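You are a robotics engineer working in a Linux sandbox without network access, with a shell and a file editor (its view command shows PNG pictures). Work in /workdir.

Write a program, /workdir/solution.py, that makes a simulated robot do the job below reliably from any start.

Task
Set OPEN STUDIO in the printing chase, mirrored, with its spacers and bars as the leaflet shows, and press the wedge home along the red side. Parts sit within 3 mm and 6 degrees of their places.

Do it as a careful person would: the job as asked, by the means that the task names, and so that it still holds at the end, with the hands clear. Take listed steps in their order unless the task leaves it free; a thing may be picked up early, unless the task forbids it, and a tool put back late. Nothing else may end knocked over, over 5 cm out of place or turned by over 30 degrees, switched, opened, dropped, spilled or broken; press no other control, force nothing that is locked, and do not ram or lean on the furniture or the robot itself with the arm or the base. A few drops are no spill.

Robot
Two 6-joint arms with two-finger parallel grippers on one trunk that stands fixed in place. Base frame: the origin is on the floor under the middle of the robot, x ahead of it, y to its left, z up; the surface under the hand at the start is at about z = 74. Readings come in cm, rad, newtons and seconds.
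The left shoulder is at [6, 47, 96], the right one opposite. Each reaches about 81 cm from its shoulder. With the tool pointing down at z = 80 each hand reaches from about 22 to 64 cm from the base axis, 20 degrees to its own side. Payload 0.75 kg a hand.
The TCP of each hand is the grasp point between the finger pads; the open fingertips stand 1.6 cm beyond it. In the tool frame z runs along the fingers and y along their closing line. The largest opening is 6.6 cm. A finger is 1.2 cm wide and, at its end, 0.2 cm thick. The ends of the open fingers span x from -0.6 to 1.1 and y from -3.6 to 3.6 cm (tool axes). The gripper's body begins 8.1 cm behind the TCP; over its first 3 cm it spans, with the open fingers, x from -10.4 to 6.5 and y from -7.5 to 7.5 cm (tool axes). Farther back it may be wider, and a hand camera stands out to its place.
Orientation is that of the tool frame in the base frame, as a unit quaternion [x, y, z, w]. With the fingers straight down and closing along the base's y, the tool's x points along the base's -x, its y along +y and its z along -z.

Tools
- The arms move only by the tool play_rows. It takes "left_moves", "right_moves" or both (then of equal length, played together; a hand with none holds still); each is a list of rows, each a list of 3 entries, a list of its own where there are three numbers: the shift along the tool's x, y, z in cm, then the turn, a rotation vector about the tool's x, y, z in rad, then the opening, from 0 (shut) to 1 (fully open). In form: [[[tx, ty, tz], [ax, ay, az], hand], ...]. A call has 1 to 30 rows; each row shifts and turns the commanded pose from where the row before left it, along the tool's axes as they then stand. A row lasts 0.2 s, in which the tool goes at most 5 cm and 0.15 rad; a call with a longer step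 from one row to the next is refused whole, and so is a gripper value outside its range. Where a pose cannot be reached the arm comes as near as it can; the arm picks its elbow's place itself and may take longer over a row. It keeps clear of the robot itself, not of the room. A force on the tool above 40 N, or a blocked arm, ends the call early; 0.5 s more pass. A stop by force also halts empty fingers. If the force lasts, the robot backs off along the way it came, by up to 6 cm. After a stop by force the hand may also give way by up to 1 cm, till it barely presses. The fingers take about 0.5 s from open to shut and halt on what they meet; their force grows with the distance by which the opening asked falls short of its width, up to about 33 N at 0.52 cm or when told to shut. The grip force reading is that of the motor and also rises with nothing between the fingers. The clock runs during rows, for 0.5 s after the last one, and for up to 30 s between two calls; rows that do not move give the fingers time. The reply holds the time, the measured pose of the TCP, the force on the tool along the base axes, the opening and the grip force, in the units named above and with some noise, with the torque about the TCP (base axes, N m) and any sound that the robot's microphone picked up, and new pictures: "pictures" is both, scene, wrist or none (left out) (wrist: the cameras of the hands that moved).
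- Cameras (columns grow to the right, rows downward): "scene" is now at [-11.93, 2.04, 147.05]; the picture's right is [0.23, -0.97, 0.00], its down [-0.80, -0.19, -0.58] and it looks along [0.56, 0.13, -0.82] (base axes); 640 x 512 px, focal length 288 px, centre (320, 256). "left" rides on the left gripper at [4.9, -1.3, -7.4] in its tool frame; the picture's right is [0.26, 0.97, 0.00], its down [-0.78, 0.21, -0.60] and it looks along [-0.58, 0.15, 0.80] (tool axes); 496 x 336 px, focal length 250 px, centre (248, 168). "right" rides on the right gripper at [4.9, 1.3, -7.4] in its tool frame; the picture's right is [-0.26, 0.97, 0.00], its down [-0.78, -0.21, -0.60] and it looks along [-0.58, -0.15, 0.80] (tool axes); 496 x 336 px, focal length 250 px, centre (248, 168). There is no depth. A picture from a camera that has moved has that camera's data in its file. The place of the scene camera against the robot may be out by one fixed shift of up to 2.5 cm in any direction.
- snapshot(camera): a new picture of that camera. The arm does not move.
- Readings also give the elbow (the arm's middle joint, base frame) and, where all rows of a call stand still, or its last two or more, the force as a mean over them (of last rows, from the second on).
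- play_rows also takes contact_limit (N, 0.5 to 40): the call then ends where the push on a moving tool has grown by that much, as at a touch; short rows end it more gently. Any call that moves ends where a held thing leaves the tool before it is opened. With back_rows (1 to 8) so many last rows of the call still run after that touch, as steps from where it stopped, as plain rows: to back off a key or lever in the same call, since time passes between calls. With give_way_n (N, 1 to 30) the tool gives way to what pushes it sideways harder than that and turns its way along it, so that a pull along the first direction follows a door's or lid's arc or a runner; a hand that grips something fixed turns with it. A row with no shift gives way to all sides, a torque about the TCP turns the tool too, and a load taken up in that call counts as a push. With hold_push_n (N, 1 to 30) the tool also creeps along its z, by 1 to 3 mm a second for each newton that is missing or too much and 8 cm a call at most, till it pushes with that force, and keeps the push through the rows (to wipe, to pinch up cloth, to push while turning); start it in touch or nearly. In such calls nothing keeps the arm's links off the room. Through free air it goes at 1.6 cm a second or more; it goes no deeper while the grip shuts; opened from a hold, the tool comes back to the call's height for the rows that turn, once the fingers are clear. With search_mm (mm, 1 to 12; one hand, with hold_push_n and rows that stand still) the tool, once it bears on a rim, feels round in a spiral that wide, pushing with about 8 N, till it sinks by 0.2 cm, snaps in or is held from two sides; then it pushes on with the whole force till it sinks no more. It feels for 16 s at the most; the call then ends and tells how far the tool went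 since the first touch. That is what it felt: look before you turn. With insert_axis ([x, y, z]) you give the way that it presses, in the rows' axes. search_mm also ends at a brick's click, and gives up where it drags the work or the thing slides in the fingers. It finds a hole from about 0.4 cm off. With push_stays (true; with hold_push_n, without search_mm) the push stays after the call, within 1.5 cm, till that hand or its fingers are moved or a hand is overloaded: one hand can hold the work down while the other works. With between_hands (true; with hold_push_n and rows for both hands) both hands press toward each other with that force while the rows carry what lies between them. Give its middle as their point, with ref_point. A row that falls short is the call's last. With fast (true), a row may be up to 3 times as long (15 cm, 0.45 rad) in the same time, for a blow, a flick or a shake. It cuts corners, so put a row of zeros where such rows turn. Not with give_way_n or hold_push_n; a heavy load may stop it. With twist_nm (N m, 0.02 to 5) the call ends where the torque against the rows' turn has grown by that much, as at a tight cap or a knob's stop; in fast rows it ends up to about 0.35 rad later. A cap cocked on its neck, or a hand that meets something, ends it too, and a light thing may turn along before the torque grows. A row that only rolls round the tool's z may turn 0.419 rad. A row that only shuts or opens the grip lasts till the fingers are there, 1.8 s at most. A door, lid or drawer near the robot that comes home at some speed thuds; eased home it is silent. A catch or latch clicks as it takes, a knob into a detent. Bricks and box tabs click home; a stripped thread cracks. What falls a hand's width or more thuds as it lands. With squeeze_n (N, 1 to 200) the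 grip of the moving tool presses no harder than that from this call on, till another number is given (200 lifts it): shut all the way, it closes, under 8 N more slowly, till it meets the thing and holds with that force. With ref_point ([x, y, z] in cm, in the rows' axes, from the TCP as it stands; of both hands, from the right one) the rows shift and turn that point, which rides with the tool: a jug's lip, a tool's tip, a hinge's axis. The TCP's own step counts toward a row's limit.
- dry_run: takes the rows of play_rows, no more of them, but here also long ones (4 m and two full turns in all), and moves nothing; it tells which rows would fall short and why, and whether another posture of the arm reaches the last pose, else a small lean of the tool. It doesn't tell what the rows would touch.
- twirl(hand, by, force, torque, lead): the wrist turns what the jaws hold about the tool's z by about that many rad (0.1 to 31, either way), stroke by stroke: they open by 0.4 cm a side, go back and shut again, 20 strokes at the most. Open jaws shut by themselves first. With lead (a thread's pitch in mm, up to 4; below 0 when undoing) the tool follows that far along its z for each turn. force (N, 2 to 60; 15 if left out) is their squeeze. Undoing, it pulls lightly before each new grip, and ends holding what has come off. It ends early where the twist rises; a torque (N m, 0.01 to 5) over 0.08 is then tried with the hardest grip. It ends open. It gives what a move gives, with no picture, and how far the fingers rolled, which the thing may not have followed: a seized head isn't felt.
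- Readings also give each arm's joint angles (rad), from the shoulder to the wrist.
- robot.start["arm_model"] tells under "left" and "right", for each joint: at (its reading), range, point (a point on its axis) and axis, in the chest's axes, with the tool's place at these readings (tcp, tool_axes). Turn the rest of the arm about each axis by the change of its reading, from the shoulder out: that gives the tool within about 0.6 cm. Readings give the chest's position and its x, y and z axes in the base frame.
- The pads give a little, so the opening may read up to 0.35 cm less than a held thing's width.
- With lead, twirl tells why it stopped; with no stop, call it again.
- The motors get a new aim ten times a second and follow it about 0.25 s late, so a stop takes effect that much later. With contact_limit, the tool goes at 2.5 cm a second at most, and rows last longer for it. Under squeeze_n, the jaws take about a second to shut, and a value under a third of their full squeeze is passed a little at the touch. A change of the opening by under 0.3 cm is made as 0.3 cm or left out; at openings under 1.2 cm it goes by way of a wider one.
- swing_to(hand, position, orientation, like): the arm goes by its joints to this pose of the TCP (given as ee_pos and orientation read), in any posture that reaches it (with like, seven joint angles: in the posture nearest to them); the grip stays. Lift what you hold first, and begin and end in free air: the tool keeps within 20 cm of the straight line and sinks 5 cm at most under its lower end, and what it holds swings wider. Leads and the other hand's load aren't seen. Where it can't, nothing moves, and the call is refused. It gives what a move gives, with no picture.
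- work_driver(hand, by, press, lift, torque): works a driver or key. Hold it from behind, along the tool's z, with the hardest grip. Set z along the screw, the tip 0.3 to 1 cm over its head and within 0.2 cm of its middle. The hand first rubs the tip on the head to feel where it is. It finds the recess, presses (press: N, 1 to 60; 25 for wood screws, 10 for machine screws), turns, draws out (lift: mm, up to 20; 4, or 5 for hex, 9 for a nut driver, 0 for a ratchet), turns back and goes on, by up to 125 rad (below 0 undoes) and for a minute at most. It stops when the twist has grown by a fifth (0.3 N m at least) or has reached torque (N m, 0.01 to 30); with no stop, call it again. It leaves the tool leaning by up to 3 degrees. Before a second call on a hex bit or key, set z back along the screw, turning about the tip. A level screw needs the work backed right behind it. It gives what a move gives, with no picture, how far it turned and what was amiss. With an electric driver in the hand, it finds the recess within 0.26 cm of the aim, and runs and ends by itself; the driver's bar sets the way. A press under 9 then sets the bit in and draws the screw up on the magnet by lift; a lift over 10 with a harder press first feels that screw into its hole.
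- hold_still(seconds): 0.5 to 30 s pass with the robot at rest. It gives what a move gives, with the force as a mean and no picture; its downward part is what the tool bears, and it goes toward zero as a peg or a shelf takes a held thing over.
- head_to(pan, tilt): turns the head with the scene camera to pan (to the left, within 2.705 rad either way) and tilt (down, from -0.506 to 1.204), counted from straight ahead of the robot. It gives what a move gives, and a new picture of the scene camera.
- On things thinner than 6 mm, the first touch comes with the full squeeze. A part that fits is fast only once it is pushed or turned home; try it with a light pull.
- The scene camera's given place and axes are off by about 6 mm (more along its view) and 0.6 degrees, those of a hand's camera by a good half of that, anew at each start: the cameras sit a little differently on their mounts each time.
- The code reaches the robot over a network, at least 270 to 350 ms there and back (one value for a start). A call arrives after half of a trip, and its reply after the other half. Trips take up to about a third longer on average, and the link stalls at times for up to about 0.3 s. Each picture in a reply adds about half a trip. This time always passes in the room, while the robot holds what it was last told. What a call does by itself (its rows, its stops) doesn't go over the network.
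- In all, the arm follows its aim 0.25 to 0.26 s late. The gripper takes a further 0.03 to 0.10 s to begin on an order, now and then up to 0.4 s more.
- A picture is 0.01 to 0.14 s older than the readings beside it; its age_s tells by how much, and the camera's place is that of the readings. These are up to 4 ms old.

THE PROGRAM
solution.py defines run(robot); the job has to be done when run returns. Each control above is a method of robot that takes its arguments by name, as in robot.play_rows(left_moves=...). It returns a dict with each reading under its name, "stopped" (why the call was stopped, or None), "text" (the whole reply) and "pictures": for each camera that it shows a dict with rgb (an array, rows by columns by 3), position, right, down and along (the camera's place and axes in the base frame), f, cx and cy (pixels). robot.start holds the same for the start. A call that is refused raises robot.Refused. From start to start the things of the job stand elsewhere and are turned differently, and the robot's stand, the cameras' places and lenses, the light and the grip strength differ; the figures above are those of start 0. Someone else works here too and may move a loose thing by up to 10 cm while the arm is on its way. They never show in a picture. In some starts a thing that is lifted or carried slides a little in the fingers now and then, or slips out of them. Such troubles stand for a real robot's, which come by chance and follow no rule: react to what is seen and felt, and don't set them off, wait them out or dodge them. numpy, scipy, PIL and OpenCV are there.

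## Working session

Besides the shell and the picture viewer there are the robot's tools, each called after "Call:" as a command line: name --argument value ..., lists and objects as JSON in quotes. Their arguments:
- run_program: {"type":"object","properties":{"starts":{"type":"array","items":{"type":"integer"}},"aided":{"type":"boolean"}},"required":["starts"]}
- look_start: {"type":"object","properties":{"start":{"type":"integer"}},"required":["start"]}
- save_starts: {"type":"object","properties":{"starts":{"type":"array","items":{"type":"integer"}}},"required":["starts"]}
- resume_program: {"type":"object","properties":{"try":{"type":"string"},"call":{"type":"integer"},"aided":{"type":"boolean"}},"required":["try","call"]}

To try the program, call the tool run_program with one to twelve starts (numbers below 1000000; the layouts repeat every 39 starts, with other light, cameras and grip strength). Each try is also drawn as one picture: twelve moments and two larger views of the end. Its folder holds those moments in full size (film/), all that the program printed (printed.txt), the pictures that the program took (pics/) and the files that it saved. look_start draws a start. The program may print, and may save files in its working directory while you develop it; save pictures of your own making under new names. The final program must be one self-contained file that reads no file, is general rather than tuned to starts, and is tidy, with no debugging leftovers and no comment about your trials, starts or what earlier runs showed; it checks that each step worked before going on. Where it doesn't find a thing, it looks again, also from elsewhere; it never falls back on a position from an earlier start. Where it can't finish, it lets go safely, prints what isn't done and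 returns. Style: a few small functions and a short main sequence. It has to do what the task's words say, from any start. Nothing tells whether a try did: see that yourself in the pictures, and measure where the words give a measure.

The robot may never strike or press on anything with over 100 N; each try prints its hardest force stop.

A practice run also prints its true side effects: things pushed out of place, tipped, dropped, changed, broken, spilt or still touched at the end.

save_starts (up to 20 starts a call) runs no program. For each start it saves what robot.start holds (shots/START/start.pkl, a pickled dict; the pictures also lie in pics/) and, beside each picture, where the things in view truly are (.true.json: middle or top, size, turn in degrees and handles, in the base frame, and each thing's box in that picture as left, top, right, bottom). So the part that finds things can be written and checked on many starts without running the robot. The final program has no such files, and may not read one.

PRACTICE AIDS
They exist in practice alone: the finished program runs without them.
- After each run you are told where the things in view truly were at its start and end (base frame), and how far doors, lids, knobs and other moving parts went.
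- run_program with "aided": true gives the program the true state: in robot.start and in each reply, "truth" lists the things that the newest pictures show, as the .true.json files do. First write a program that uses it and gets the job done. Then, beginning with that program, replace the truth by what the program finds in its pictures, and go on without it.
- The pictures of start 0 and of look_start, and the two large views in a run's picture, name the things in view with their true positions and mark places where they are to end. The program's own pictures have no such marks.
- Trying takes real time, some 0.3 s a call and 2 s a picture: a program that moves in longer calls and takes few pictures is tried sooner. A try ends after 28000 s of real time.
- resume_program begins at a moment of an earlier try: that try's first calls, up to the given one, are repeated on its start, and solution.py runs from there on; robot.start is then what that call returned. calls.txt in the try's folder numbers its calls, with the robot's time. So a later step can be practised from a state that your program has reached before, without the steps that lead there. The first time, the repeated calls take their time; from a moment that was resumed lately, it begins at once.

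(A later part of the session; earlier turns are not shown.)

```bash
cd /workdir; cat src/p1_geom.py src/p2_shapes.py
```

```text
"""Set OPEN STUDIO in a printing chase with two arms and their hand cameras.

Lengths are in cm, angles in rad, and poses are 4x4 matrices in the base frame.  In the frame
of a part as it sits in the chase, x runs along the row, y away from the red side and z up.
"""
import itertools
from dataclasses import dataclass

import cv2
import numpy as np
from scipy.spatial.transform import Rotation

inv, norm, rad = np.linalg.inv, np.linalg.norm, np.radians
X, Y, Z = np.eye(3)
RANDOM = np.random.default_rng(0)


class Trouble(Exception):
    """A step did not work as planned."""


# ---------------------------------------------------------------- geometry

def shift(*offset):
    """Pose(s) of a pure shift, given as a vector, an array of vectors or three numbers."""
    offset = np.asarray(offset[0] if len(offset) == 1 else offset, float)
    pose = np.zeros(offset.shape[:-1] + (4, 4)) + np.eye(4)
    pose[..., :3, 3] = offset
    return pose


def turn(axis, angle=1.0):
    """Pose(s) of a pure turn by the rotation vector axis * angle."""
    vector = np.asarray(angle, float)[..., None] * axis
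    pose = shift(np.zeros(vector.shape))
    pose[..., :3, :3] = Rotation.from_rotvec(vector.reshape(-1, 3)).as_matrix().reshape(vector.shape + (3,))
    return pose


def apply(pose, points):
    """Points carried by a pose, or by each of several poses."""
    points = np.asarray(points, float)
    origin = pose[..., :3, 3] if points.ndim == 1 else pose[..., None, :3, 3]
    return points @ np.swapaxes(pose[..., :3, :3], -1, -2) + origin


def nudged(pose, twist):
    """The pose shifted by twist[:3] and turned about its own origin by twist[3:] (outer axes)."""
    result = turn(twist[..., 3:]) @ pose
    result[..., :3, 3] = pose[:3, 3] + twist[..., :3]
    return result


def twist_between(start, end):
    """The twist that nudges one pose into the other."""
    spin = Rotation.from_matrix(end[:3, :3] @ start[:3, :3].T).as_rotvec()
    return np.r_[end[:3, 3] - start[:3, 3], spin]


def lever(offset):
    """Matrix that turns a twist about a point into the same twist about the point + offset."""
    matrix = np.eye(6)
    matrix[:3, 3:] = np.cross(np.eye(3), offset).T
    return matrix


def heading(pose):
    return np.arctan2(pose[1, 0], pose[0, 0])


def grid(*axes):
    """All combinations of the given values, one in each row."""
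    return np.array(list(itertools.product(*axes)), float)


# ---------------------------------------------------------------- kinematics

SIDES = {"left": -1, "right": 1}
UPPER_ARM, FOREARM, HAND_LENGTH = np.array([5.955, 0, 30.0]), 30.0, 19.98
JOINT_MIN = np.array([-2.9, -1.6, 0.55, -2.9, 0.3, -2.88])
JOINT_MAX = np.array([2.9, 1.08, 2.7, 2.9, 2.05, 2.88])
DOWN = turn(Y, np.pi)


def shoulder(side):
    return np.array([6.0, -47.0 * side, 96.0])


def joint_frames(side, q):
    """Frames of the six joints and of the tool for the joint angles q (one set or several)."""
    links = (shoulder(side), 0 * Z, UPPER_ARM, FOREARM * Z, 0 * Z, 0 * Z)
    frames = [np.eye(4)]
    for joint, (link, axis) in enumerate(zip(links, joint_axes(side))):
        frames.append(frames[-1] @ shift(link) @ turn(axis, q[..., joint]))
    return frames[1:] + [frames[-1] @ shift(HAND_LENGTH * Z)]


def joint_axes(side):
    return side * Z, Y, Y, side * Z, Y, side * Z


def forward(side, q):
    return joint_frames(side, q)[-1]


def jacobian(side, q):
    """Twist of the tool for a unit change of each joint."""
    *frames, tool = joint_frames(side, q)
    axes = np.array([frame[:3, :3] @ axis for frame, axis in zip(frames, joint_axes(side))])
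    return np.c_[np.cross(axes, [tool[:3, 3] - frame[:3, 3] for frame in frames]), axes].T


def inverse(side, pose):
    """Joint angles, elbow up, for one tool pose or several; a stretched arm if out of reach."""
    x, y, z = np.moveaxis(pose[..., :3, 3] - HAND_LENGTH * pose[..., :3, 2] - shoulder(side), -1, 0)
    upper, crank = norm(UPPER_ARM), np.arctan2(UPPER_ARM[0], UPPER_ARM[2])
    bend = np.arccos(np.clip((x * x + y * y + z * z - upper ** 2 - FOREARM ** 2) / (2 * upper * FOREARM), -1, 1))
    swing = np.arctan2(y, x)
    pitch = np.arctan2(np.hypot(x, y), z) - np.arctan2(FOREARM * np.sin(bend), upper + FOREARM * np.cos(bend))
    wrist = turn(Y, -pitch - bend) @ turn(Z, -swing) @ pose
    return np.stack([side * swing, pitch - crank, bend + crank,
                     side * np.arctan2(wrist[..., 1, 2], wrist[..., 0, 2]),
                     np.arccos(np.clip(wrist[..., 2, 2], -1, 1)),
                     side * np.arctan2(wrist[..., 2, 1], -wrist[..., 2, 0])], -1)


def within_range(q, slack=0.0):
    return ((q > JOINT_MIN - slack) & (q < JOINT_MAX + slack)).all(-1)


# ---------------------------------------------------------------- shapes of the things

TABLE, MAT_HEIGHT = 74.0, 0.8
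INNER, FLOOR, RIM = np.array([6.95, 5.95]), -0.45, 0.8      # the chase's well, from its middle
LETTER_WIDTH = dict(O=2.7, P=2.4, E=2.1, N=2.8, S=2.2, T=2.3, U=2.5, D=2.6, I=1.3, A=2.9, R=3.0)
FACE, SHOULDER = 1.15, 0.93                                 # heights over a letter's middle
PIXEL = 0.16                                                # of a glyph's bitmap
UPRIGHT, HALF_TURN = np.eye(4), turn(Z, np.pi)


def rectangle(x, y):
    return [(-x, -y), (x, -y), (x, y), (-x, y)]


def glyph_loops(letter):
    """Outline (anticlockwise) and hole of a mirrored glyph, seen from above."""
    a, b, c, t = LETTER_WIDTH[letter] / 2 - 0.08, 1.57, 0.41, 0.63
    i, j, h = a - t, b - t, t / 2
    bowl = [(i, -0.44), (i, -b), (a, -b), (a, b), (c - a, b), (-a, b - c), (-a, c - 0.44), (c - a, -0.44)]
    half = {
        "O": [(c - a, -b), (a - c, -b), (a, c - b), (a, b - c)],
        "N": [(-a, -b), (0.75 - a, -b), (i, 0.56), (i, -b), (a, -b)],
        "I": [(-a, -b), (a, -b), (a, -1.12), (h, -1.12), (h, 1.12), (a, 1.12)],
        "S": [(h - a, -b), (a - h, -b), (a, h - b), (a, -t), (i, -t), (i, -j), (-i, -j), (-i, -h), (a - h, -h),
              (a, 0), (a, b - h)]}
    whole = {
        "P": bowl,
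        "R": bowl + [(-0.87, -0.44), (-a, -b), (0.7 - a, -b), (-0.16, -0.44)],
        "D": [(0.57 - a, -b), (a, -b), (a, b), (0.57 - a, b), (-a, 1), (-a, -1)],
        "E": [(-a, -b), (a, -b), (a, b), (-a, b), (-a, j), (i, j), (i, h), (-0.57, h), (-0.57, -h), (i, -h),
              (i, -j), (-a, -j)],
        "T": [(-h, -b), (h, -b), (h, j), (a, j), (a, b), (-a, b), (-a, j), (-h, j)],
        "U": [(c - a, -b), (a - c, -b), (a, c - b), (a, b), (i, b), (i, -j), (-i, -j), (-i, b), (-a, b),
              (-a, c - b)],
        "A": [(-a, -b), (-i, -b), (-i, -0.69), (i, -0.69), (i, -b), (a, -b), (a, j), (i, b), (-i, b), (-a, j)]}
    outline = whole.get(letter) or half[letter] + [(-x, -y) for x, y in half[letter]]
    low = dict(O=-j, D=-j, P=0.19, R=0.19, A=-0.06).get(letter)
    return [outline] + ([] if low is None else [[(-i, low), (-i, j), (i, j), (i, low)]])


def loop_edges(outline, z, tone=0, up=Z):
    """Edges as (start, end, normal of the face on their left, of the other face, tone of the left)."""
    return [((*a, z), (*b, z), up, -up, tone) for a, b in zip(outline, outline[1:] + outline[:1])]


def prism_edges(outline, low, high, tone=0):
    edges, ends = [], np.array(outline, float)
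    sides = np.cross(np.c_[np.roll(ends, -1, 0) - ends, np.zeros(len(ends))], Z)
    for k, (a, side) in enumerate(zip(ends, sides)):
        b, side, before = ends[(k + 1) % len(ends)], side / norm(side), sides[k - 1] / norm(sides[k - 1])
        for start, end, left, right in (((*a, high), (*b, high), Z, side), ((*a, low), (*b, low), side, -Z),
                                        ((*a, high), (*a, low), side, before)):
            edges += [(start, end, left, right, tone), (end, start, right, left, tone)]
    return edges


class Shape:
    """A rigid model: edges to look for, solid boxes, a colour, and the turns that leave it as it is."""

    def __init__(self, size, colour, edges=None, boxes=None, alike=(UPRIGHT, HALF_TURN), glyph=None):
        self.half, self.colour, self.alike, self.glyph = np.array(size) / 2, colour, np.array(alike), glyph
        edges = edges or prism_edges(rectangle(*self.half[:2]), -self.half[2], self.half[2])
        self.start, self.end, self.left, self.right, self.tone = (np.array(a, float) for a in zip(*edges))
        self.boxes = np.array(boxes or [(-self.half, self.half)], float)
        self.corners = grid(*[(-1, 1)] * 3) * self.half
        self.radius = norm(self.half)

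    def height(self, pose):
        """How far the thing reaches above and below its middle."""
        return np.abs(pose[..., 2, :3]) @ self.half


def letter_shape(letter):
    a, loops = LETTER_WIDTH[letter] / 2, glyph_loops(letter)
    edges = prism_edges(rectangle(a, 1.7), -FACE, SHOULDER, -1) + sum((loop_edges(l, FACE, 1) for l in loops), [])
    boxes = [((-a, -1.7, -FACE), (a, 1.7, SHOULDER)), ((0.08 - a, -1.57, 0), (a - 0.08, 1.57, FACE))]
    size = np.array([int(2 * a / PIXEL), 21])
    bitmap = np.zeros(size[::-1] * 8, np.uint8)
    cv2.fillPoly(bitmap, [np.int32(np.round((np.array(l) / PIXEL + size / 2) * 8 - 0.5)) for l in loops], 255)
    glyph = cv2.GaussianBlur(cv2.resize(np.float32(bitmap), size, interpolation=cv2.INTER_AREA), (0, 0), 0.5)
    alike = (UPRIGHT, HALF_TURN) if letter in "OINS" else (UPRIGHT,)
    return Shape((2 * a, 3.4, 2.3), "dark", edges, boxes, alike, glyph)


def wedge_shape():
    profile = [(-0.5, -1.35), (0.5, -1.35), (0.7, -0.7), (0.7, 1.35), (-0.7, 1.35), (-0.7, -0.7)]
    edges = [(*np.roll(edge[:4], 1, 1), 0) for edge in prism_edges(profile, -6.8, 6.8)]
    boxes = [((-6.8, -0.5, -1.35), (6.8, 0.5, 1.35)), ((-6.8, -0.7, -0.7), (6.8, 0.7, 1.35))]
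    return Shape((13.6, 1.4, 2.7), "red", edges, boxes)


def chase_shape():
    (a, b), (c, d) = INNER + 1.2, INNER
    edges = (prism_edges(rectangle(a, b), -RIM, RIM) + loop_edges(rectangle(c + 0.08, d + 0.08)[::-1], RIM)
             + loop_edges(rectangle(c, d), FLOOR))
    boxes = [((-a, -b, -RIM), (a, b, FLOOR)), ((-a, -b, -RIM), (-c, b, RIM)), ((c, -b, -RIM), (a, b, RIM)),
             ((-a, -b, -RIM), (a, -d, RIM)), ((-a, d, -RIM), (a, b, RIM))]
    return Shape((2 * a, 2 * b, 2 * RIM), "grey", edges, boxes, (UPRIGHT,))


def leaflet_shape():
    """The leaning sheet with its stand, as a flight of thin boxes."""
    low, high = (-5.6, -14.8), (1.8, 14.8)
    corners = [(-21, *low), (21, *low), (21, *high), (-21, *high)]
    front = np.cross(X, np.subtract(corners[2], corners[1]))
    edges = [(a, b, front, -front, 0) for a, b in zip(corners, corners[1:] + corners[:1])]
    steps = np.linspace(low, high, 9)
    boxes = [((-21, a[0], a[1]), (21, b[0] + 0.4, b[1])) for a, b in zip(steps, steps[1:])]
    return Shape((42, 11.5, 29.6), "grey", edges, boxes + [((-18, -2, -14.8), (18, 5.75, 8))], (UPRIGHT,))


def rolls(axis, count):
    return [flip @ turn(axis, 2 * np.pi * k / count) for k in range(count) for flip in (UPRIGHT, HALF_TURN)]


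SHAPES = {letter: letter_shape(letter) for letter in LETTER_WIDTH} | {
    "spacer": Shape((1.8, 3.4, 1.7), "grey", alike=rolls(Y, 2)),
    "bar": Shape((13.6, 1.7, 1.7), "wood", alike=rolls(X, 4)),
    "wedge": wedge_shape(),
    "chase": chase_shape(),
    "letter board": Shape((22, 15, MAT_HEIGHT), "grey"),
    "bar board": Shape((17, 15, MAT_HEIGHT), "grey"),
    "leaflet": leaflet_shape()}


# ---------------------------------------------------------------- shape of the hand

OPENING, TIP, TIP_MIDDLE = 6.6, 1.585, 0.35     # widest gap; z of the fingertips and x of their middle


def finger_section(rise):
    """Corners of a finger's cross-section at a height over its tip; y counts from its inner face."""
    inner, outer = 0.092 * rise, 0.21 + 0.428 * min(rise, 6)
    back, front = -0.14 - 0.344 * rise, 0.84 + 0.204 * rise
    return [(x, y, TIP - rise) for x in (back, front) for y in (inner, outer)]


def both_fingers(points, width):
    points = np.array(points, float) + Y * width / 2
    return points, points * (1, -1, 1)


def fingertip_shape():
    """The outline that the open fingertips show to their own camera."""
    (back, _, front, outer), (back_up, _, _, outer_up) = finger_section(0), finger_section(3)
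    left, right = both_fingers([back_up, back, back, front, outer, outer_up], OPENING)
    ends = np.r_[left[::-1], right].reshape(-1, 2, 3)
    return Shape((2, 8, 4), "dark", [(a, b, -Z, Z, -1) for a, b in ends], [(Z * 9, Z * 10)])


def hand_balls(width):
    """Balls (x, y, z, radius) that fill the hand: fingers, rails, bracket, camera and wrist."""
    corners = np.array([finger_section(rise) for rise in (0, 0.4, 0.8, 1.3, 2, 2.8, 3.7, 4.7, 6, 7.5, 9)])
    finger = np.r_[corners.reshape(-1, 3), (corners[:, :2] + corners[:, 2:]).reshape(-1, 3) / 2]
    fingers = np.vstack(both_fingers(finger, width))
    body = [(grid((-2.4, 0.4), np.linspace(-6.2, 6.2, 7), (-9.5, -11.5)), 1.8),
            (grid((-8.6, -6.6, -4.6), (-0.8, 0.8), (-9.7, -12)), 2.1),
            (grid((3, 5), (-1.8, 0, 1.8), (-9.2, -11.5)), 2.0),
            (grid((0,), (0,), (-14, -17, -20)), 4.5)]
    return np.vstack([np.c_[points, np.full(len(points), size)] for points, size in [(fingers, 0)] + body])


FINGERTIPS = fingertip_shape()
```

```bash
cd /workdir; cat src/p3_vision.py
```

```text
# ---------------------------------------------------------------- fitting shapes to a picture

@dataclass
class Match:
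    pose: np.ndarray
    score: float            # share of the visible edges that the picture bears out
    count: int              # edge points in view
    weight: np.ndarray      # information matrix of a twist of the pose
    pull: np.ndarray        # gradient that goes with it


class Picture:
    """A hand camera's picture, with the camera's pose and the pixels that the fingers leave clear."""

    def __init__(self, data, pose):
        self.pose, self.focal = pose, data["f"]
        self.centre = np.array([data["cx"], data["cy"]]) - 0.5
        self.image = cv2.GaussianBlur(np.float32(data["rgb"]), (0, 0), 0.6)
        self.log = np.log(self.image + 20)
        soft = cv2.GaussianBlur(self.log, (0, 0), 1.3)
        self.slope = np.stack([np.gradient(soft, axis=1), np.gradient(soft, axis=0)], -1)
        self.clear = np.zeros(self.image.shape[:2], np.float32)
        self.clear[3:-3, 3:-3] = 1
        self.colours = {}

    @property
    def eye(self):
        return self.pose[:3, 3]

    def project(self, points):
        local = (points - self.eye) @ self.pose[:3, :3]
        return local[..., :2] / np.maximum(local[..., 2:], 0.2) * self.focal + self.centre

    def sample(self, layer, pixels):
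        flat = np.float32(np.clip(pixels, -9, 9999)).reshape(len(pixels), -1, 2)
        values = cv2.remap(layer, flat, None, cv2.INTER_LINEAR) if flat.size else np.zeros(0)
        return values.reshape(pixels.shape[:-1] + layer.shape[2:])

    def mask_fingers(self, hand_pose, width):
        knuckle = [(x, y, z) for x, z in ((-2, -4), (2.0, -3.8), (2.4, -4.4), (2.7, -7)) for y in (0.6, 2.9)]
        for part in (finger_section(0) + finger_section(8), knuckle):
            for points in both_fingers(part, width):
                hull = cv2.convexHull(np.int32(np.round(self.project(apply(hand_pose, points)))))
                cv2.fillConvexPoly(self.clear, hull, 0)
        self.clear = cv2.erode(self.clear, np.ones((7, 7)))

    def sort_colours(self, wood):
        """Rate each pixel as red, grey, wood and dark, against the log colour of the table."""
        red, green, blue = np.moveaxis(self.log - wood, -1, 0)
        redness, greyness = red - green, blue - red

        def ramp(value, low, high):
            return np.float32(np.clip((value - low) / (high - low), 0, 1))
        self.colours = {"red": ramp(redness, 0.2, 0.4), "grey": ramp(greyness, 0.15, 0.35) * ramp(redness, 0.1, 0),
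                        "wood": ramp(greyness, 0.3, 0.15) * ramp(redness, 0.3, 0.2),
                        "dark": ramp(red, -0.25, -0.55) * ramp(redness, 0.45, 0.3)}

    def sees(self, points, solids):
        """Which points lie in the clear part of the picture with none of the solids in front."""
        seen = self.sample(self.clear, self.project(points)) > 0.99
        seen[seen] = ~solids.hide(self.eye, points[seen])
        return seen


class Solids:
    """The boxes of some shapes at their poses, for tests of sight and of clearance."""

    def __init__(self, placed):
        boxes = [(inv(pose), box) for shape, pose in placed for box in shape.boxes]
        self.frames = np.array([frame for frame, _ in boxes]).reshape(-1, 4, 4)
        self.low, self.high = np.array([box for _, box in boxes]).reshape(-1, 2, 1, 3).swapaxes(0, 1)

    def hide(self, eye, points):
        origin = apply(self.frames, eye[None])
        rays = apply(self.frames, points) - origin + 1e-9
        a, b = (self.low + 0.03 - origin) / rays, (self.high - 0.03 - origin) / rays
        enter, leave = np.minimum(a, b).max(2), np.maximum(a, b).min(2)
        return ((enter < leave) & (enter < 1) & (leave > 0)).any(0)

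    def distance(self, points):
        """Distance of each point from the nearest box; below zero inside one."""
        local = apply(self.frames, points)
        beyond = np.maximum(self.low - local, local - self.high)
        return (norm(np.maximum(beyond, 0), axis=2) + np.minimum(beyond.max(2), 0)).min(0, initial=99)


def edge_points(picture, shape, pose, others, spacing=4):
    """Visible points on a shape's edges, in its own frame, with their edges' directions and tones."""
    sight = apply(inv(pose), picture.eye) - shape.start
    left, right = (sight * shape.left).sum(1), (sight * shape.right).sum(1)
    used = (left > np.maximum(right, 0)) & ((shape.tone >= 0) | (right < 0))
    start, span, tone = shape.start[used], (shape.end - shape.start)[used], shape.tone[used]
    length = norm(picture.project(apply(pose, start + span)) - picture.project(apply(pose, start)), axis=1)
    counts = np.where(length > 3, np.clip((length - 2) // spacing, 1, 40), 0).astype(int)
    edge = np.repeat(np.arange(len(counts)), counts)
    along = (np.arange(len(edge)) - (np.cumsum(counts) - counts)[edge] + 1) / (counts[edge] + 1)
    points = start[edge] + along[:, None] * span[edge]
    seen = picture.sees(apply(pose, points), Solids(others + [(shape, pose)]))
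    return points[seen], span[edge][seen], tone[edge][seen]


def edge_pixels(picture, pose, points, spans):
    """Pixels of edge points, and unit normals there that point to the left of the edges."""
    pixels = picture.project(apply(pose, points))
    along = picture.project(apply(pose, points + 0.01 * spans)) - pixels
    return pixels, along[:, ::-1] * (1, -1) / (norm(along, axis=1, keepdims=True) + 1e-9)


def edge_offsets(picture, pixels, normals, tones, reach):
    """Distance along each normal to the likeliest edge in the picture, and that edge's strength."""
    steps = np.arange(-reach - 1.5, reach + 1.6, 0.5)
    line = pixels[:, None] + steps[:, None] * normals[:, None]
    aside = (normals[:, ::-1] * (1.2, -1.2))[:, None]
    profile = sum(picture.sample(picture.image, line + k * aside) for k in (-1, 0, 1)) / 3
    change = profile[:, 2:] - profile[:, :-2]
    slope = norm(change, axis=2) * (change.sum(2) * tones[:, None] >= 0)
    before, peak, after = slope[:, :-2], slope[:, 1:-1], slope[:, 2:]
    strength = np.minimum(peak / (norm(profile[:, 2:-2], axis=2) + 40) / 0.07, 1)
    strength *= (peak > before) & (peak >= after) & (strength > 0.25)
    offset = (steps[2:-2] + 0.25 * (before - after) / np.minimum(before - 2 * peak + after, -1e-6)) * (strength > 0)
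    best = np.arange(len(pixels)), (strength * np.exp(-1.4 * (offset / reach) ** 2)).argmax(1)
    return offset[best], strength[best]


def edge_jacobian(picture, pose, points, normals):
    """Shift of each edge point along its normal, in pixels, for a twist of the pose."""
    arms = points @ pose[:3, :3].T
    local = (arms + pose[:3, 3] - picture.eye) @ picture.pose[:3, :3]
    slope = np.c_[normals, -(normals * local[:, :2]).sum(1) / local[:, 2]] * picture.focal / local[:, 2:]
    slope = slope @ picture.pose[:3, :3].T
    return np.c_[slope, np.cross(arms, slope)]


def coarse_search(picture, shape, pose, spread, others):
    """The pose, drawn with the given covariance, whose edges lie best on the picture's."""
    points, spans, tones = (a[::1 + len(a) // 90] for a in edge_points(picture, shape, pose, others, 6))
    if len(points) < 8:
        return pose
    normals, root = edge_pixels(picture, pose, points, spans)[1], np.linalg.cholesky(spread)
    draws = np.zeros((1, 6))
    for scale, count in ((1.2, 600), (0.4, 30), (0.15, 20)):
        draws = np.r_[draws, np.repeat(draws, count, 0) + RANDOM.normal(0, scale, (count * len(draws), 6))]
        pixels = picture.project(apply(nudged(pose, draws @ root.T), points))
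        column, row = np.moveaxis(np.clip(pixels + 0.5, 0, np.array(picture.clear.shape[::-1]) - 1).astype(int), -1, 0)
        slope = np.einsum("knca,na->knc", picture.slope[row, column], np.float32(normals))
        slope = np.where(tones == 0, norm(slope, axis=2), slope.sum(2) * tones * 0.58)
        rating = (np.tanh(slope / 0.15) * picture.clear[row, column]).mean(1) - 0.003 * (draws ** 2).sum(1)
        draws = draws[np.argsort(-rating)[:10]]
    return nudged(pose, root @ draws[0])


def fit(picture, shape, guess, spread, others=(), search=True):
    """Fit a shape's edges to the picture, from a guess of its pose with the given covariance."""
    others, prior = list(others), inv(spread)
    pose = coarse_search(picture, shape, guess, spread, others) if search else guess
    for reach in (4, 3, 2, 2):
        points, spans, tones = edge_points(picture, shape, pose, others)
        if len(points) < 8:
            return Match(guess, 0.0, len(points), np.zeros((6, 6)), np.zeros(6))
        pixels, normals = edge_pixels(picture, pose, points, spans)
        offsets, strengths = edge_offsets(picture, pixels, normals, tones, reach)
        slopes, away, step = edge_jacobian(picture, pose, points, normals), twist_between(guess, pose), np.zeros(6)
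        for _ in range(4):
            rest = offsets - slopes @ step
            trust = strengths / (1 + (rest / (0.3 * reach)) ** 2) * 4 / (1 + len(points) / 60)
            weight = slopes.T @ (slopes * trust[:, None])
            step = np.linalg.solve(weight + prior, slopes.T @ (trust * offsets) - prior @ away)
        pose, rest = nudged(pose, step), offsets - slopes @ step
    score = np.mean(np.minimum(2 * strengths, 1) * np.exp(-(rest / 1.1) ** 4))
    return Match(pose, score, len(points), weight, slopes.T @ (trust * rest))


def glyph_likeness(picture, shape, pose, others=()):
    """Correlation of a letter's face with the picture; None if too little of the face shows."""
    rows, columns = shape.glyph.shape
    cells = grid(np.arange(rows) - (rows - 1) / 2, np.arange(columns) - (columns - 1) / 2)[:, ::-1] * PIXEL
    points, sight = apply(pose, np.c_[cells, np.full(len(cells), FACE)]), picture.eye - pose[:3, 3]
    seen = picture.sees(points, Solids(others))
    if seen.mean() < 0.6 or sight @ pose[:3, 2] < 0.4 * norm(sight):
        return None
    shades = picture.sample(picture.image, picture.project(points[seen]))[:, 0]
    return np.corrcoef(shades + RANDOM.normal(0, 2, len(shades)), shape.glyph.ravel()[seen])[0, 1]


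def colour_likeness(picture, shape, pose, others=()):
    """Share of a thing's visible surface that has its colour; None if too little of it shows."""
    colour, steps = shape.colour, (-0.7, -0.35, 0, 0.35, 0.7)
    if shape is SHAPES["chase"]:
        colour, points = "red", grid(np.linspace(-7, 7, 15), (-INNER[1] - 0.6,), (RIM,))
    elif shape is SHAPES["leaflet"]:
        points = grid(np.linspace(-20, 20, 21), (-5.6,), (-13.8,))
    else:
        faces = np.vstack([np.roll(grid(steps, steps, (-1, 1)), k, 1) for k in range(3)])
        points = faces[(faces[:, 2] < 1) | (shape.glyph is None)] * shape.half
    points = apply(pose, points)
    points = points[picture.sees(points, Solids(list(others) + [(shape, pose)]))]
    return picture.sample(picture.colours[colour], picture.project(points)).mean() if len(points) > 3 else None


def belief(picture, shape, match, others):
    """How well a match is borne out by the edges, the glyph and the colour together, from 0 to 1."""
    if match.count < 12:
        return 0.0
    likeness = None if shape.glyph is None else glyph_likeness(picture, shape, match.pose, others)
    if likeness is not None:
        return min(match.score + 0.1, 2 * likeness - 0.85)
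    colour = colour_likeness(picture, shape, match.pose, others)
    return match.score * (1 if colour is None else min(1, colour / 0.55))


# ---------------------------------------------------------------- spotting things anywhere in a picture

def top_views(picture, layer, centre, reach, cell, angles):
    """A level square round the centre as seen from above, turned by each angle, with its frame."""
    size = int(2 * reach / cell)
    camera = np.array([[picture.focal, 0, picture.centre[0]], [0, picture.focal, picture.centre[1]], Z])
    for angle in angles:
        frame = shift(centre) @ turn(Z, angle) @ shift(-reach, -reach, 0)
        warp = camera @ (inv(picture.pose) @ frame)[:3, [0, 1, 3]] * (cell, cell, 1)
        yield frame, cv2.warpPerspective(layer, warp, (size, size), flags=cv2.INTER_LINEAR | cv2.WARP_INVERSE_MAP)


def peaks(rating, least, count=12):
    rows, columns = np.nonzero((rating > least) & (rating == cv2.dilate(rating, np.ones((5, 5)))))
    best = np.argsort(-rating[rows, columns])[:count]
    return zip(rating[rows, columns][best], np.c_[columns, rows][best])


def best_apart(spots, apart, count):
    """The best of the spots (rating, kind, pose), no two of them close together."""
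    kept = []
    for spot in sorted(spots, key=lambda spot: -spot[0]):
        if len(kept) < count and all(norm(spot[2][:2, 3] - other[2][:2, 3]) > apart for other in kept):
            kept.append(spot)
    return kept


def spot_letters(picture, centre, reach):
    """Likely upright letters, by the correlation of their faces with top views."""
    spots, layer = [], np.dstack([picture.image[..., 0], picture.colours["dark"] * picture.clear, picture.clear])
    level = (*centre[:2], TABLE + MAT_HEIGHT / 2 + 2 * FACE)
    for frame, view in top_views(picture, layer, level, reach, PIXEL, rad(np.arange(0, 180, 10))):
        dark, clear = (cv2.blur(view[..., k], (15, 21), anchor=(0, 0)) for k in (1, 2))
        shades, gate = view[..., 0].copy(), (dark > 0.08) & (dark < 0.8) & (clear > 0.85)
        for kind in LETTER_WIDTH:
            glyph = SHAPES[kind].glyph
            for flip in range(2 // len(SHAPES[kind].alike)):
                rating = cv2.matchTemplate(shades, np.rot90(glyph, 2 * flip).copy(), cv2.TM_CCOEFF_NORMED)
                for value, cell in peaks(rating * gate[:len(rating), :rating.shape[1]], 0.5):
                    middle = (cell + (np.array(glyph.shape[::-1]) - 1) / 2) * PIXEL
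                    spots.append((value, kind, frame @ shift(*middle, -FACE) @ turn(Z, np.pi * flip)))
    return best_apart(spots, 1.8, 18)


def spot_boxes(picture, kind, rest, centre, reach):
    """Likely places of a box-like thing that rests in a given way, by the outline and colour of its top."""
    shape, spots = SHAPES[kind], []
    half = np.abs(rest[:3, :3]) @ shape.half
    cell = max(0.17, half[:2].max() / 24)
    a, b = np.round(half[:2] / cell).astype(int)
    level = (*centre[:2], TABLE + 2 * half[2] + (MAT_HEIGHT / 2 if shape.radius < 8 else 0))
    layer = np.dstack([picture.log, picture.colours[shape.colour] * picture.clear])
    layer = cv2.GaussianBlur(layer, (0, 0), max(0.3, 0.35 * cell * picture.focal / norm(picture.eye - level)))
    for frame, view in top_views(picture, layer, level, reach, cell, rad(np.arange(0, 180, 5 if a + b > 24 else 10))):
        across, along = (np.tanh(norm(cv2.Sobel(view, -1, k, 1 - k)[..., :3], axis=2) / 0.9) for k in (0, 1))
        long_side = cv2.dilate(cv2.blur(across, (2 * a - 1, 1)), np.ones((3, 1)))
        short_side = cv2.dilate(cv2.blur(along, (1, 2 * b - 1)), np.ones((1, 3)))
        outline = (np.roll(long_side, b, 0) * np.roll(long_side, -b, 0)
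                   * np.roll(short_side, a, 1) * np.roll(short_side, -a, 1))
        filling = cv2.blur(view[..., 3], (2 * a - 1, 2 * b - 1))
        rough = cv2.blur(across + along, (2 * a - 5, max(2 * b - 5, 1)))
        rating = np.maximum(outline, 0) ** 0.25 * np.minimum(filling / 0.7, 1) - 0.4 * rough
        rating = cv2.GaussianBlur(np.float32(rating), (0, 0), 0.8)
        spots += [(value, kind, frame @ shift(*(spot * cell), -half[2]) @ rest) for value, spot in peaks(rating, 0.15)]
    return best_apart(spots, 1.0, 3 if shape.radius > 8 else 7)


def spotting_spread(picture, shape, pose):
    """Covariance of a pose that comes from a top view: sure across the line of sight only."""
    sight, spread = pose[:3, 3] - picture.eye, np.zeros((6, 6))
    spread[:3, :3] = np.eye(3) * (0.15 + 0.02 * shape.radius) ** 2 + np.outer(sight, sight) * 0.03 ** 2
    angles = np.minimum(0.5 / np.maximum(np.roll(shape.half, 1), np.roll(shape.half, 2)), 0.2)
    squeeze = np.diag([1, 1, 0.6]) @ pose[:3, :3] * angles
    spread[3:, 3:] = squeeze @ squeeze.T
    return spread


def readings(kind, pose):
    """The kinds and poses that a thing could be mistaken for."""
    shape = SHAPES[kind]
    if shape.glyph is not None and pose[2, 2] > 0.7:
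        return [(other, pose @ flip) for other in LETTER_WIDTH
                for flip in (UPRIGHT, HALF_TURN)[:2 // len(SHAPES[other].alike)]]
    if kind == "spacer":
        return [(kind, pose), (kind, pose @ turn(Y, np.pi / 2))]
    if kind == "wedge" and abs(pose[2, 2]) > 0.7:
        return [(kind, pose), (kind, pose @ turn(X, np.pi))]
    if kind in ("chase", "wedge") or shape.glyph is not None:
        return [(kind, pose), (kind, pose @ turn(np.eye(3)[np.abs(pose[2, :3]).argmax()], np.pi))]
    return [(kind, pose)]


def recognise(picture, kind, pose, others, search=True):
    """Fit the likeliest readings of a spot; gives the belief, kind and match of the best one."""
    shape, results = SHAPES[kind], []
    spread = spotting_spread(picture, shape, pose)
    if search:
        pose = fit(picture, shape, pose, spread, others).pose
    choices = readings(kind, pose)
    if len(choices) > 2:
        choices.sort(key=lambda choice: -(glyph_likeness(picture, SHAPES[choice[0]], choice[1], others) or 0))
    for kind, pose in choices[:3]:
        match = fit(picture, SHAPES[kind], pose, spread, others, search=False)
        results.append((belief(picture, SHAPES[kind], match, others), kind, match))
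    return max(results, key=lambda result: result[0])
```

```bash
cd /workdir; cat src/p4_world.py
```

```text
# ---------------------------------------------------------------- the world: arm errors and things in one filter

STOCK = dict.fromkeys(SHAPES, 1) | {"O": 2, "spacer": 2, "bar": 2}
FLAT_KINDS = ("chase", "letter board", "bar board", "leaflet")
ARM_ERRORS = np.repeat([0.045, 0.01, 0.6, 0.01, 0.3, 0.012, 0.12, 0.005], [6, 4, 3, 3, 3, 3, 3, 3])
SLID = np.array([0.3, 0.3, 0.002, 0.0002, 0.0002, 0.05])    # deviations of a thing that was pushed on its base
TUMBLED = np.array([0.4, 0.4, 0.3, 0.15, 0.15, 0.15])       # and of one that may have tipped as well


class Thing:
    def __init__(self, kind, pose, slot):
        self.kind, self.shape, self.pose, self.slot = kind, SHAPES[kind], pose, slot
        self.cells = slice(56 + 6 * slot, 62 + 6 * slot)
        self.flat = kind in FLAT_KINDS      # known to lie flat on what is under it
        self.seen = -1                      # number of the last picture that showed it
        self.misses = 0                     # pictures since then that should have shown it
        self.nearest = 99                   # range of the closest picture that told what it is
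        self.held = self.placed = False

    @property
    def position(self):
        return self.pose[:3, 3]


class World:
    """A Kalman filter over the errors of both arms (28 numbers each) and the poses of all things."""

    def __init__(self):
        self.errors, self.things, self.count = np.zeros(56), [], 0
        self.covariance = np.diag(np.r_[ARM_ERRORS, ARM_ERRORS, np.zeros(6 * sum(STOCK.values()))] ** 2)

    def all(self, kind):
        return [thing for thing in self.things if thing.kind == kind]

    def placed(self, *without):
        return [(thing.shape, thing.pose) for thing in self.things if thing not in without]

    def add(self, kind, pose, deviations):
        slot = min(set(range(len(self.things) + 1)) - {thing.slot for thing in self.things})
        self.things.append(Thing(kind, pose, slot))
        self.reset(self.things[-1], pose, deviations)
        return self.things[-1]

    def reset(self, thing, pose, deviations):
        thing.pose, thing.flat, thing.misses = pose, thing.kind in FLAT_KINDS, 0
        self.covariance[thing.cells] = self.covariance[:, thing.cells] = 0
        self.loosen(thing, deviations)

    def loosen(self, thing, deviations):
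        self.covariance[thing.cells, thing.cells] += np.diag(np.square(deviations))

    def correct(self, slopes, residual, noise):
        gain = self.covariance @ slopes.T @ inv(slopes @ self.covariance @ slopes.T + noise)
        keep, step = np.eye(len(gain)) - gain @ slopes, gain @ residual
        self.covariance = keep @ self.covariance @ keep.T + gain @ noise @ gain.T
        self.errors += step[:56]
        for thing in self.things:
            thing.pose = nudged(thing.pose, step[thing.cells])

    def drift(self, hand, travel):
        """Let the part of an arm's error that no model explains change with the joints' travel."""
        cells, kept = slice(hand.cells.stop - 6, hand.cells.stop), np.exp(-travel - 0.01)
        self.errors[cells] *= kept
        self.covariance[cells] *= kept
        self.covariance[:, cells] *= kept
        self.covariance[cells, cells] += np.diag(ARM_ERRORS[-6:] ** 2) * (1 - kept ** 2)

    def view_slopes(self, hand, thing):
        """How a thing's pose, as the hand's camera sees it, depends on the state; and its covariance."""
        slopes = np.zeros((6, len(self.covariance)))
        slopes[:, thing.cells] = np.eye(6)
        slopes[:, hand.cells] = -lever(thing.position - hand.pose[:3, 3]) @ hand.error_slopes()
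        return slopes, slopes @ self.covariance @ slopes.T + 1e-9 * np.eye(6)

    def absorb(self, hand, picture, thing, match):
        """Take a match into the filter.  A thing that is not where it was has been moved."""
        slopes, spread = self.view_slopes(hand, thing)
        noise = inv(match.weight + np.diag([0.1, 0.1, 0.1, 1, 1, 1]))
        pose = min(match.pose @ thing.shape.alike, key=lambda pose: norm(twist_between(thing.pose, pose)[3:]))
        residual = twist_between(thing.pose, pose) + noise @ match.pull
        surprise = residual @ inv(spread + noise) @ residual
        if surprise > 30:
            sliding = np.diag((np.abs(residual) * (SLID > 0.01)) ** 2)
            thing.flat &= thing.kind in FLAT_KINDS or residual @ inv(spread + noise + sliding) @ residual < 30
            self.loosen(thing, np.abs(residual) * (SLID > 0.01) if thing.flat else np.abs(residual) + TUMBLED)
        note("absorb", thing, match, surprise)
        self.correct(slopes, residual, noise)
        thing.seen, thing.misses = self.count, 0
        self.flatten(thing)
        picture.pose = hand.pose @ hand.mount

    def ground(self, position):
        """Height of what a part at this position would lie on."""
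        for thing in self.things:
            inside = np.abs(apply(inv(thing.pose), position)[:2])
            if thing.kind == "chase" and (inside < INNER).all():
                return thing.position[2] + FLOOR
            if thing.kind.endswith("board") and (inside < thing.shape.half[:2]).all():
                return TABLE + MAT_HEIGHT
        return TABLE

    def flatten(self, thing):
        """Once a thing is clearly lying flat, hold its height and tilt to that."""
        level = levelled(thing.pose)
        level[2, 3] = self.ground(thing.position) + thing.shape.height(level)
        residual, slopes = twist_between(thing.pose, level)[2:5], np.eye(len(self.covariance))[thing.cells][2:5]
        spread = slopes @ self.covariance @ slopes.T + np.diag([0.06, 0.006, 0.006]) ** 2
        if not thing.flat and (spread.diagonal() < (0.06, 0.003, 0.003)).all() and residual @ inv(spread) @ residual < 12:
            self.correct(slopes, residual, np.diag([0.03, 0.002, 0.002]) ** 2)
            thing.flat = True

    def track(self, hand, picture, thing):
        """Look for a known thing where it should be, then a little farther round."""
        others, distance = self.placed(thing), norm(thing.position - picture.eye)
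        in_view = picture.sees(apply(thing.pose, thing.shape.corners * 0.9), Solids(others)).mean()
        if thing.shape.radius < 4 and (in_view < 0.3 or distance > 42):
            return
        spread = self.view_slopes(hand, thing)[1]
        blur = np.sqrt(spread.diagonal() @ np.repeat([1, thing.shape.radius ** 2], 3)) * picture.focal / distance
        match = fit(picture, thing.shape, thing.pose, spread, others, search=blur > 3)
        rating = belief(picture, thing.shape, match, others)
        if rating < 0.7 and in_view > 0.45 and thing.kind != "leaflet":
            deviations = SLID * 1.5 if thing.flat else TUMBLED
            second = fit(picture, thing.shape, thing.pose, spread + np.diag(deviations ** 2), others)
            if (better := belief(picture, thing.shape, second, others)) > max(rating + 0.12, 0.6):
                match, rating = second, better
        note("track", thing, match, rating, in_view)
        if rating > 0.55:
            self.absorb(hand, picture, thing, match)
        elif in_view > 0.8 and distance < 32:
            thing.misses += 1

    def observe(self, hand, picture):
        self.count += 1
        for thing in sorted(self.things, key=lambda thing: (thing.kind == "leaflet", -thing.shape.radius)):
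            if not thing.held:
                self.track(hand, picture, thing)

    def discover(self, hand, picture, spots):
        """Check spots against the picture, and take in the things that they turn out to be."""
        found = []
        for _, kind, pose in spots:
            if not self.taken(kind, pose):
                found.append((*recognise(picture, kind, pose, self.placed_seen()), picture.pose))
        for rating, kind, match, camera in sorted(found, key=lambda result: -result[0]):
            match.pose = picture.pose @ inv(camera) @ match.pose
            note("found", kind, match, rating)
            if rating > 0.68 and in_plain_view(picture, SHAPES[kind], match) and not self.taken(kind, match.pose):
                self.adopt(hand, picture, kind, match)

    def placed_seen(self):
        return [(thing.shape, thing.pose) for thing in self.things if not thing.misses]

    def taken(self, kind, pose):
        """Whether a thing of this kind at this pose would stick in one that the picture has shown."""
        shape = SHAPES[kind]
        core = apply(pose, grid(*[(-0.6, 0, 0.6)] * 3) * shape.half)
        for thing in self.things:
            if (thing.seen == self.count or thing.held or thing.kind == "leaflet") and thing.kind not in FLAT_KINDS[:3 * (kind not in FLAT_KINDS)]:
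                if (Solids([(thing.shape, thing.pose)]).distance(core) < 0.05).mean() > 0.1:
                    return True
        return False

    def adopt(self, hand, picture, kind, match):
        """A find is a known thing seen anew, a known thing that was moved, or a new one."""
        pose = match.pose
        if kind in FLAT_KINDS:
            pose = shift(*pose[:2, 3], TABLE + SHAPES[kind].half[2]) @ turn(Z, heading(pose))
        deviations = SLID * 15 if kind in FLAT_KINDS else TUMBLED * 3
        unseen = [thing for thing in self.all(kind) if thing.seen < self.count and not thing.held]
        thing = min(unseen, key=lambda thing: norm(thing.position - pose[:3, 3]) - 20 * thing.misses, default=None)
        near = thing and norm(thing.position - pose[:3, 3]) < (5 if kind in FLAT_KINDS else 1.5)
        if not near and len(self.all(kind)) < STOCK[kind] and not (thing and thing.misses):
            thing = self.add(kind, pose, deviations)
        elif thing is None:
            return
        elif not (near and kind in FLAT_KINDS):
            self.reset(thing, pose, deviations)
        self.absorb(hand, picture, thing, match)


def levelled(pose):
    """The pose turned by the least angle that stands one of its axes upright."""
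    axis = pose[:3, np.abs(pose[2, :3]).argmax()]
    spin = np.cross(axis * np.sign(axis[2]), Z)
    return nudged(pose, np.r_[0, 0, 0, spin * np.arcsin(min(norm(spin), 1)) / (norm(spin) + 1e-12)])


def in_plain_view(picture, shape, match):
    """Whether a find lies on the table and enough of it shows to tell what it is."""
    foot = match.pose[2, 3] - shape.height(match.pose) - TABLE
    shown = picture.sees(apply(match.pose, grid(*[(-0.9, 0, 0.9)] * 3) * shape.half), Solids([])).mean()
    return shown > 0.7 and (shape.radius > 8 or -1 < foot < 3.5)
```

```bash
cd /workdir; cat src/p5_hand.py
```

```text
# ---------------------------------------------------------------- a hand: soft joints, a camera and a gripper

LAG_MIDDLE = rad([0, -0.45, 0.4, 0, -0.15, 0])          # command less reading of each joint at rest
LAG_PLAY = rad([0.25, 0.72, 0.35, 0.1, 0.12, 0.3])      # and how much more it is in the way that it moved
ROBOT_BODY = Shape((1, 1, 1), "dark", boxes=[((-30, -70, 0), (18.5, 70, 84.7)), ((-9, 35, 0), (13.5, 59, 103)),
                                             ((-9, -59, 0), (13.5, -35, 103))])


class Hand:
    def __init__(self, robot, world, name):
        self.robot, self.world, self.name, self.side = robot, world, name, SIDES[name]
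        self.cells = slice(0, 28) if name == "left" else slice(28, 56)
        self.read(robot.start)
        self.command, self.last_view, self.opening = self.q, self.q, OPENING
        self.lag = np.array([LAG_MIDDLE - LAG_PLAY, LAG_MIDDLE + LAG_PLAY])
        self.mounts, self.wood = [], None
        self.mount = (shift(4.85, 1.285 * self.side, -7.385) @ turn(Z, rad(-165.18 * self.side))
                      @ turn(Y, rad(36.63)) @ turn(Z, -np.pi / 2))
        self.nominal_mount = self.mount
        self.held = self.grasp = None       # the thing in the fingers and its pose in the hand's frame

    def read(self, reply):
        self.q, self.width = np.delete(reply[self.name + "_joint angles"], 2), reply[self.name + "_width"]
        self.reply = reply

    # The true pose differs from the read one by joint offsets, sag, and twists at the base and the tool.

    def error_frames(self):
        errors = self.world.errors[self.cells]
        base = nudged(shift(shoulder(self.side)), errors[10:16]) @ shift(-shoulder(self.side))
        return base, nudged(np.eye(4), errors[16:22] + errors[22:])

    def loads(self, q):
        frames = joint_frames(self.side, q)
        moments = [np.cross(frames[j][..., :3, :3] @ joint_axes(self.side)[j],
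                            frames[-1][..., :3, 3] - frames[j][..., :3, 3])[..., 2] for j in range(1, 5)]
        return np.stack(moments, -1) / 50

    def joint_errors(self, q):
        errors = self.world.errors[self.cells]
        return errors[:6] + (self.loads(q) * errors[6:10]) @ np.eye(6)[1:5]

    def pose_at(self, q):
        base, tool = self.error_frames()
        return base @ forward(self.side, q + self.joint_errors(q)) @ tool

    def joints_for(self, pose):
        base, tool = self.error_frames()
        q = inverse(self.side, inv(base) @ pose @ inv(tool))
        return q - self.joint_errors(q - self.joint_errors(q))

    def error_slopes(self):
        pose, joints = self.pose, jacobian(self.side, self.q + self.joint_errors(self.q))
        axes = np.kron(np.eye(2), pose[:3, :3])
        return np.c_[joints, joints[:, 1:5] * self.loads(self.q), lever(pose[:3, 3] - shoulder(self.side)), axes, axes]

    @property
    def pose(self):
        return self.pose_at(self.q)

    def reaches(self, poses):
        return within_range(self.joints_for(poses))

    # Moving

    def play(self, commands, **options):
        """Send joint commands as rows of tool steps; False if the robot ended the call early."""
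        poses = forward(self.side, np.vstack([self.command, commands]))
        steps = [twist_between(np.eye(4), inv(a) @ b) for a, b in zip(poses, poses[1:])]
        rows = [[step[:3].tolist(), step[3:].tolist(), self.opening / OPENING] for step in steps]
        for first in range(0, len(rows), 30):
            self.read(self.robot.play_rows(**{self.name + "_moves": rows[first:first + 30]}, **options))
            cut_short = self.reply["stopped"] or any("out of reach" in key for key in self.reply)
            self.command = self.q + self.lag.mean(0) if cut_short else commands[-1]
            if self.held:
                self.held.pose = self.pose @ self.grasp
            if cut_short:
                note("cut short", self.reply["text"][:300])
                return False
        return True

    def drive(self, path, learn=True, **options):
        """Take the joints through a path, commanding ahead by their lag and learning from the miss."""
        ways = np.sign(np.round(np.diff(np.vstack([self.q, path]), axis=0), 6))
        leads = self.lag.mean(0) + ways * (self.lag[1] - self.lag[0]) / 2
        commands = np.vstack([self.q + leads[0], path + leads])
        gap = int(np.abs(commands[0] - self.command).sum() / 0.07) + 1
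        if not self.play(np.vstack([np.linspace(self.command, commands[0], gap + 1)[1:], commands[1:]]), **options):
            raise Trouble(f"the {self.name} arm was stopped: {self.reply['stopped'] or 'out of reach'}")
        if learn:
            miss = np.clip(path[-1] - self.q, -0.012, 0.012) * np.abs(ways[-1])
            middle = self.lag.mean(0) + 0.45 * miss
            play = 0.9 * ((self.lag[1] - self.lag[0]) / 2 + 0.1 * ways[-1] * miss) + 0.1 * LAG_PLAY
            self.lag = np.array([middle - play, middle + play])

    def line(self, target, stride=0.7, **options):
        """Move the hand straight to a nearby pose."""
        start = self.pose
        twist = twist_between(start, target)
        count = int(max(norm(twist[:3]) / stride, norm(twist[3:]) / 0.05)) + 1
        path = self.joints_for(nudged(start, np.linspace(0, 1, count + 1)[1:, None] * twist))
        if not within_range(path, 0.1).all():
            raise Trouble(f"the {self.name} arm cannot reach along its way")
        self.drive(path, **options)

    def settle(self, target, tolerance=0.1, tries=4):
        """Trim the pose with as few joints as will do, since each one that moves adds its own scatter."""
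        scale = np.array([1, 1, 1, 5, 5, 5])
        for _ in range(tries):
            error = twist_between(self.pose, target) * scale
            if norm(error[:3]) < tolerance and norm(error[3:]) < 2 * tolerance:
                break
            slopes = self.error_slopes()[:, :6] * scale[:, None] * grid(*[(0, 1)] * 6)[1:, None]
            steps = np.linalg.pinv(slopes) @ error
            costs = norm((slopes @ steps[..., None])[..., 0] - error, axis=1) ** 2 + (slopes ** 2).sum((1, 2)) * 4e-6
            self.drive(self.q + steps[costs.argmin()][None])
        return norm(twist_between(self.pose, target)[:3])

    def set_opening(self, opening):
        self.opening = float(np.clip(opening, 0, OPENING))
        self.play(np.array([self.command] * 2))

    # Keeping clear

    def balls(self, width, load=None):
        """The hand's balls, with points on the edges of a load (shape, pose in the hand)."""
        if load is None:
            return hand_balls(width)
        shape, grasp = load
        points = grid(*[np.linspace(-half, half, int(half * 1.6) + 2) for half in shape.half])
        return np.vstack([hand_balls(width), np.c_[apply(grasp, points), np.zeros(len(points))]])

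    def clearance(self, poses, balls, without=()):
        """Least gap to the things, the table and the robot at each of the poses; the body counts as wider."""
        points = apply(poses, balls[:, :3])
        low, high = points.min((0, 1)) - 6, points.max((0, 1)) + 6
        near = [(shape, pose) for shape, pose in self.world.placed(self.held, *without)
                if ((pose[:3, 3] + shape.radius > low) & (pose[:3, 3] - shape.radius < high)).all()]
        gaps = Solids(near + [(ROBOT_BODY, UPRIGHT)]).distance(points.reshape(-1, 3)).reshape(points.shape[:2])
        return (np.minimum(gaps, points[..., 2] - TABLE) - balls[:, 3] - 0.3 * (balls[:, 3] > 0)).min(1)

    def joint_path(self, stations, stride):
        path = []
        for a, b in zip(stations, stations[1:]):
            travel = norm(np.diff(forward(self.side, np.linspace(a, b, 5))[:, :3, 3], axis=0), axis=1).max() * 4
            path += list(np.linspace(a, b, int(max(travel / stride, np.abs(b - a).sum() / 0.13)) + 2)[1:])

    def travel(self, target, **options):
        """Go to a pose by a way that is clear, staying as low as the things on the table allow."""
        balls = self.balls(self.width, self.held and (self.held.shape, self.grasp))
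        ends, goal = np.array([self.pose, target]), self.joints_for(target)
        margins = np.minimum(self.clearance(ends, balls) - 0.15, 1.0)
        detours = grid((0, -4, -9, -15), (0, -6, 6), (0, 1.5, 3.5, 7, 12))
        for detour in sorted(detours, key=lambda detour: norm(detour * (1.5, 1.6, 1))):
            stations = [self.q, *self.joints_for(shift(detour) @ ends)[:2 * detour.any()], goal]
            if not within_range(np.array(stations), 0.1).all():
                continue
            path = self.joint_path(stations, 2.2 if self.held else 3.2)
            poses = self.pose_at(path)
            needed = np.minimum(margins + 0.25 * norm(poses[:, None, :3, 3] - ends[:, :3, 3], axis=2), 1).min(1)
            if (self.clearance(poses, balls) > needed).all():
                return self.drive(path, **options)
        raise Trouble(f"the {self.name} arm finds no clear way")

    def park(self):
        target = shift(29, -41 * self.side, 98) @ DOWN
        if norm(self.pose[:3, 3] - target[:3, 3]) > 4:
            self.travel(target)

    # Seeing

    def calibrate(self, data):
        """Find where the camera sits from the open fingertips in its picture, and the table's colour."""
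        picture, about_eye = Picture(data, self.nominal_mount), lever(-self.nominal_mount[:3, 3])
        spread = about_eye @ np.diag([0.3, 0.3, 0.45, 0.003, 0.003, 0.003]) ** 2 @ about_eye.T
        match = fit(picture, FINGERTIPS, UPRIGHT, spread)
        if match.score > 0.8:
            self.mounts.append(twist_between(self.nominal_mount, inv(match.pose) @ self.nominal_mount))
            self.mount = nudged(self.nominal_mount, np.median(self.mounts, 0))
        if self.wood is None:
            red, green, blue = np.moveaxis(picture.log, -1, 0)
            warm = (red - blue > 0.3) & (red - green < 0.45) & (red > np.median(red))
            self.wood = np.median(picture.log[warm], 0) if warm.mean() > 0.05 else None

    def see(self):
        """Take a picture and bring the known things up to date with it."""
        self.read(self.robot.play_rows(**{self.name + "_moves": [[[0, 0, 0], [0, 0, 0], self.opening / OPENING]]},
                                       pictures="wrist"))
        data = self.reply["pictures"][self.name]
        return self.study(data)

    def study(self, data):
        if self.width > OPENING - 0.1 and len(self.mounts) < 3:
            self.calibrate(data)
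        self.world.drift(self, norm(self.q - self.last_view))
        self.last_view, picture = self.q, Picture(data, self.pose @ self.mount)
        picture.mask_fingers(self.pose, self.width)
        picture.sort_colours(np.log([200, 160, 110]) if self.wood is None else self.wood)
        self.world.observe(self, picture)
        return picture

    def aim(self, point, distance, bearing):
        """A clear pose from which the camera sees a point, as nearly from the given direction as it can."""
        outward = np.cross(point - shoulder(self.side), Z)
        outward /= norm(outward)
        yaw, lean, roll = rad(grid(range(0, 360, 20), (-15, 0, 15, 30, 45), (-20, 0, 20))).T
        poses = turn(outward, lean) @ turn(np.cross(outward, Z), roll) @ turn(Z, yaw) @ DOWN
        sights = (poses @ self.mount)[:, :3, :3] @ (0, -0.22, 0.975)
        poses[:, :3, 3] = point - distance * sights - apply(poses, self.mount[:3, 3])
        joints, balls, solids = self.joints_for(poses), hand_balls(OPENING), Solids(
            [(thing.shape, thing.pose) for thing in self.world.all("leaflet")])
        costs = norm(sights + bearing / norm(bearing), axis=1) + 0.08 * norm(joints - self.q, axis=1)
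        for k in np.argsort(costs):
            if (within_range(joints[k]) and self.clearance(poses[k][None], balls)[0] > 2
                    and not solids.hide(point - distance * sights[k], point[None])[0]):
                return poses[k]
        return None
```

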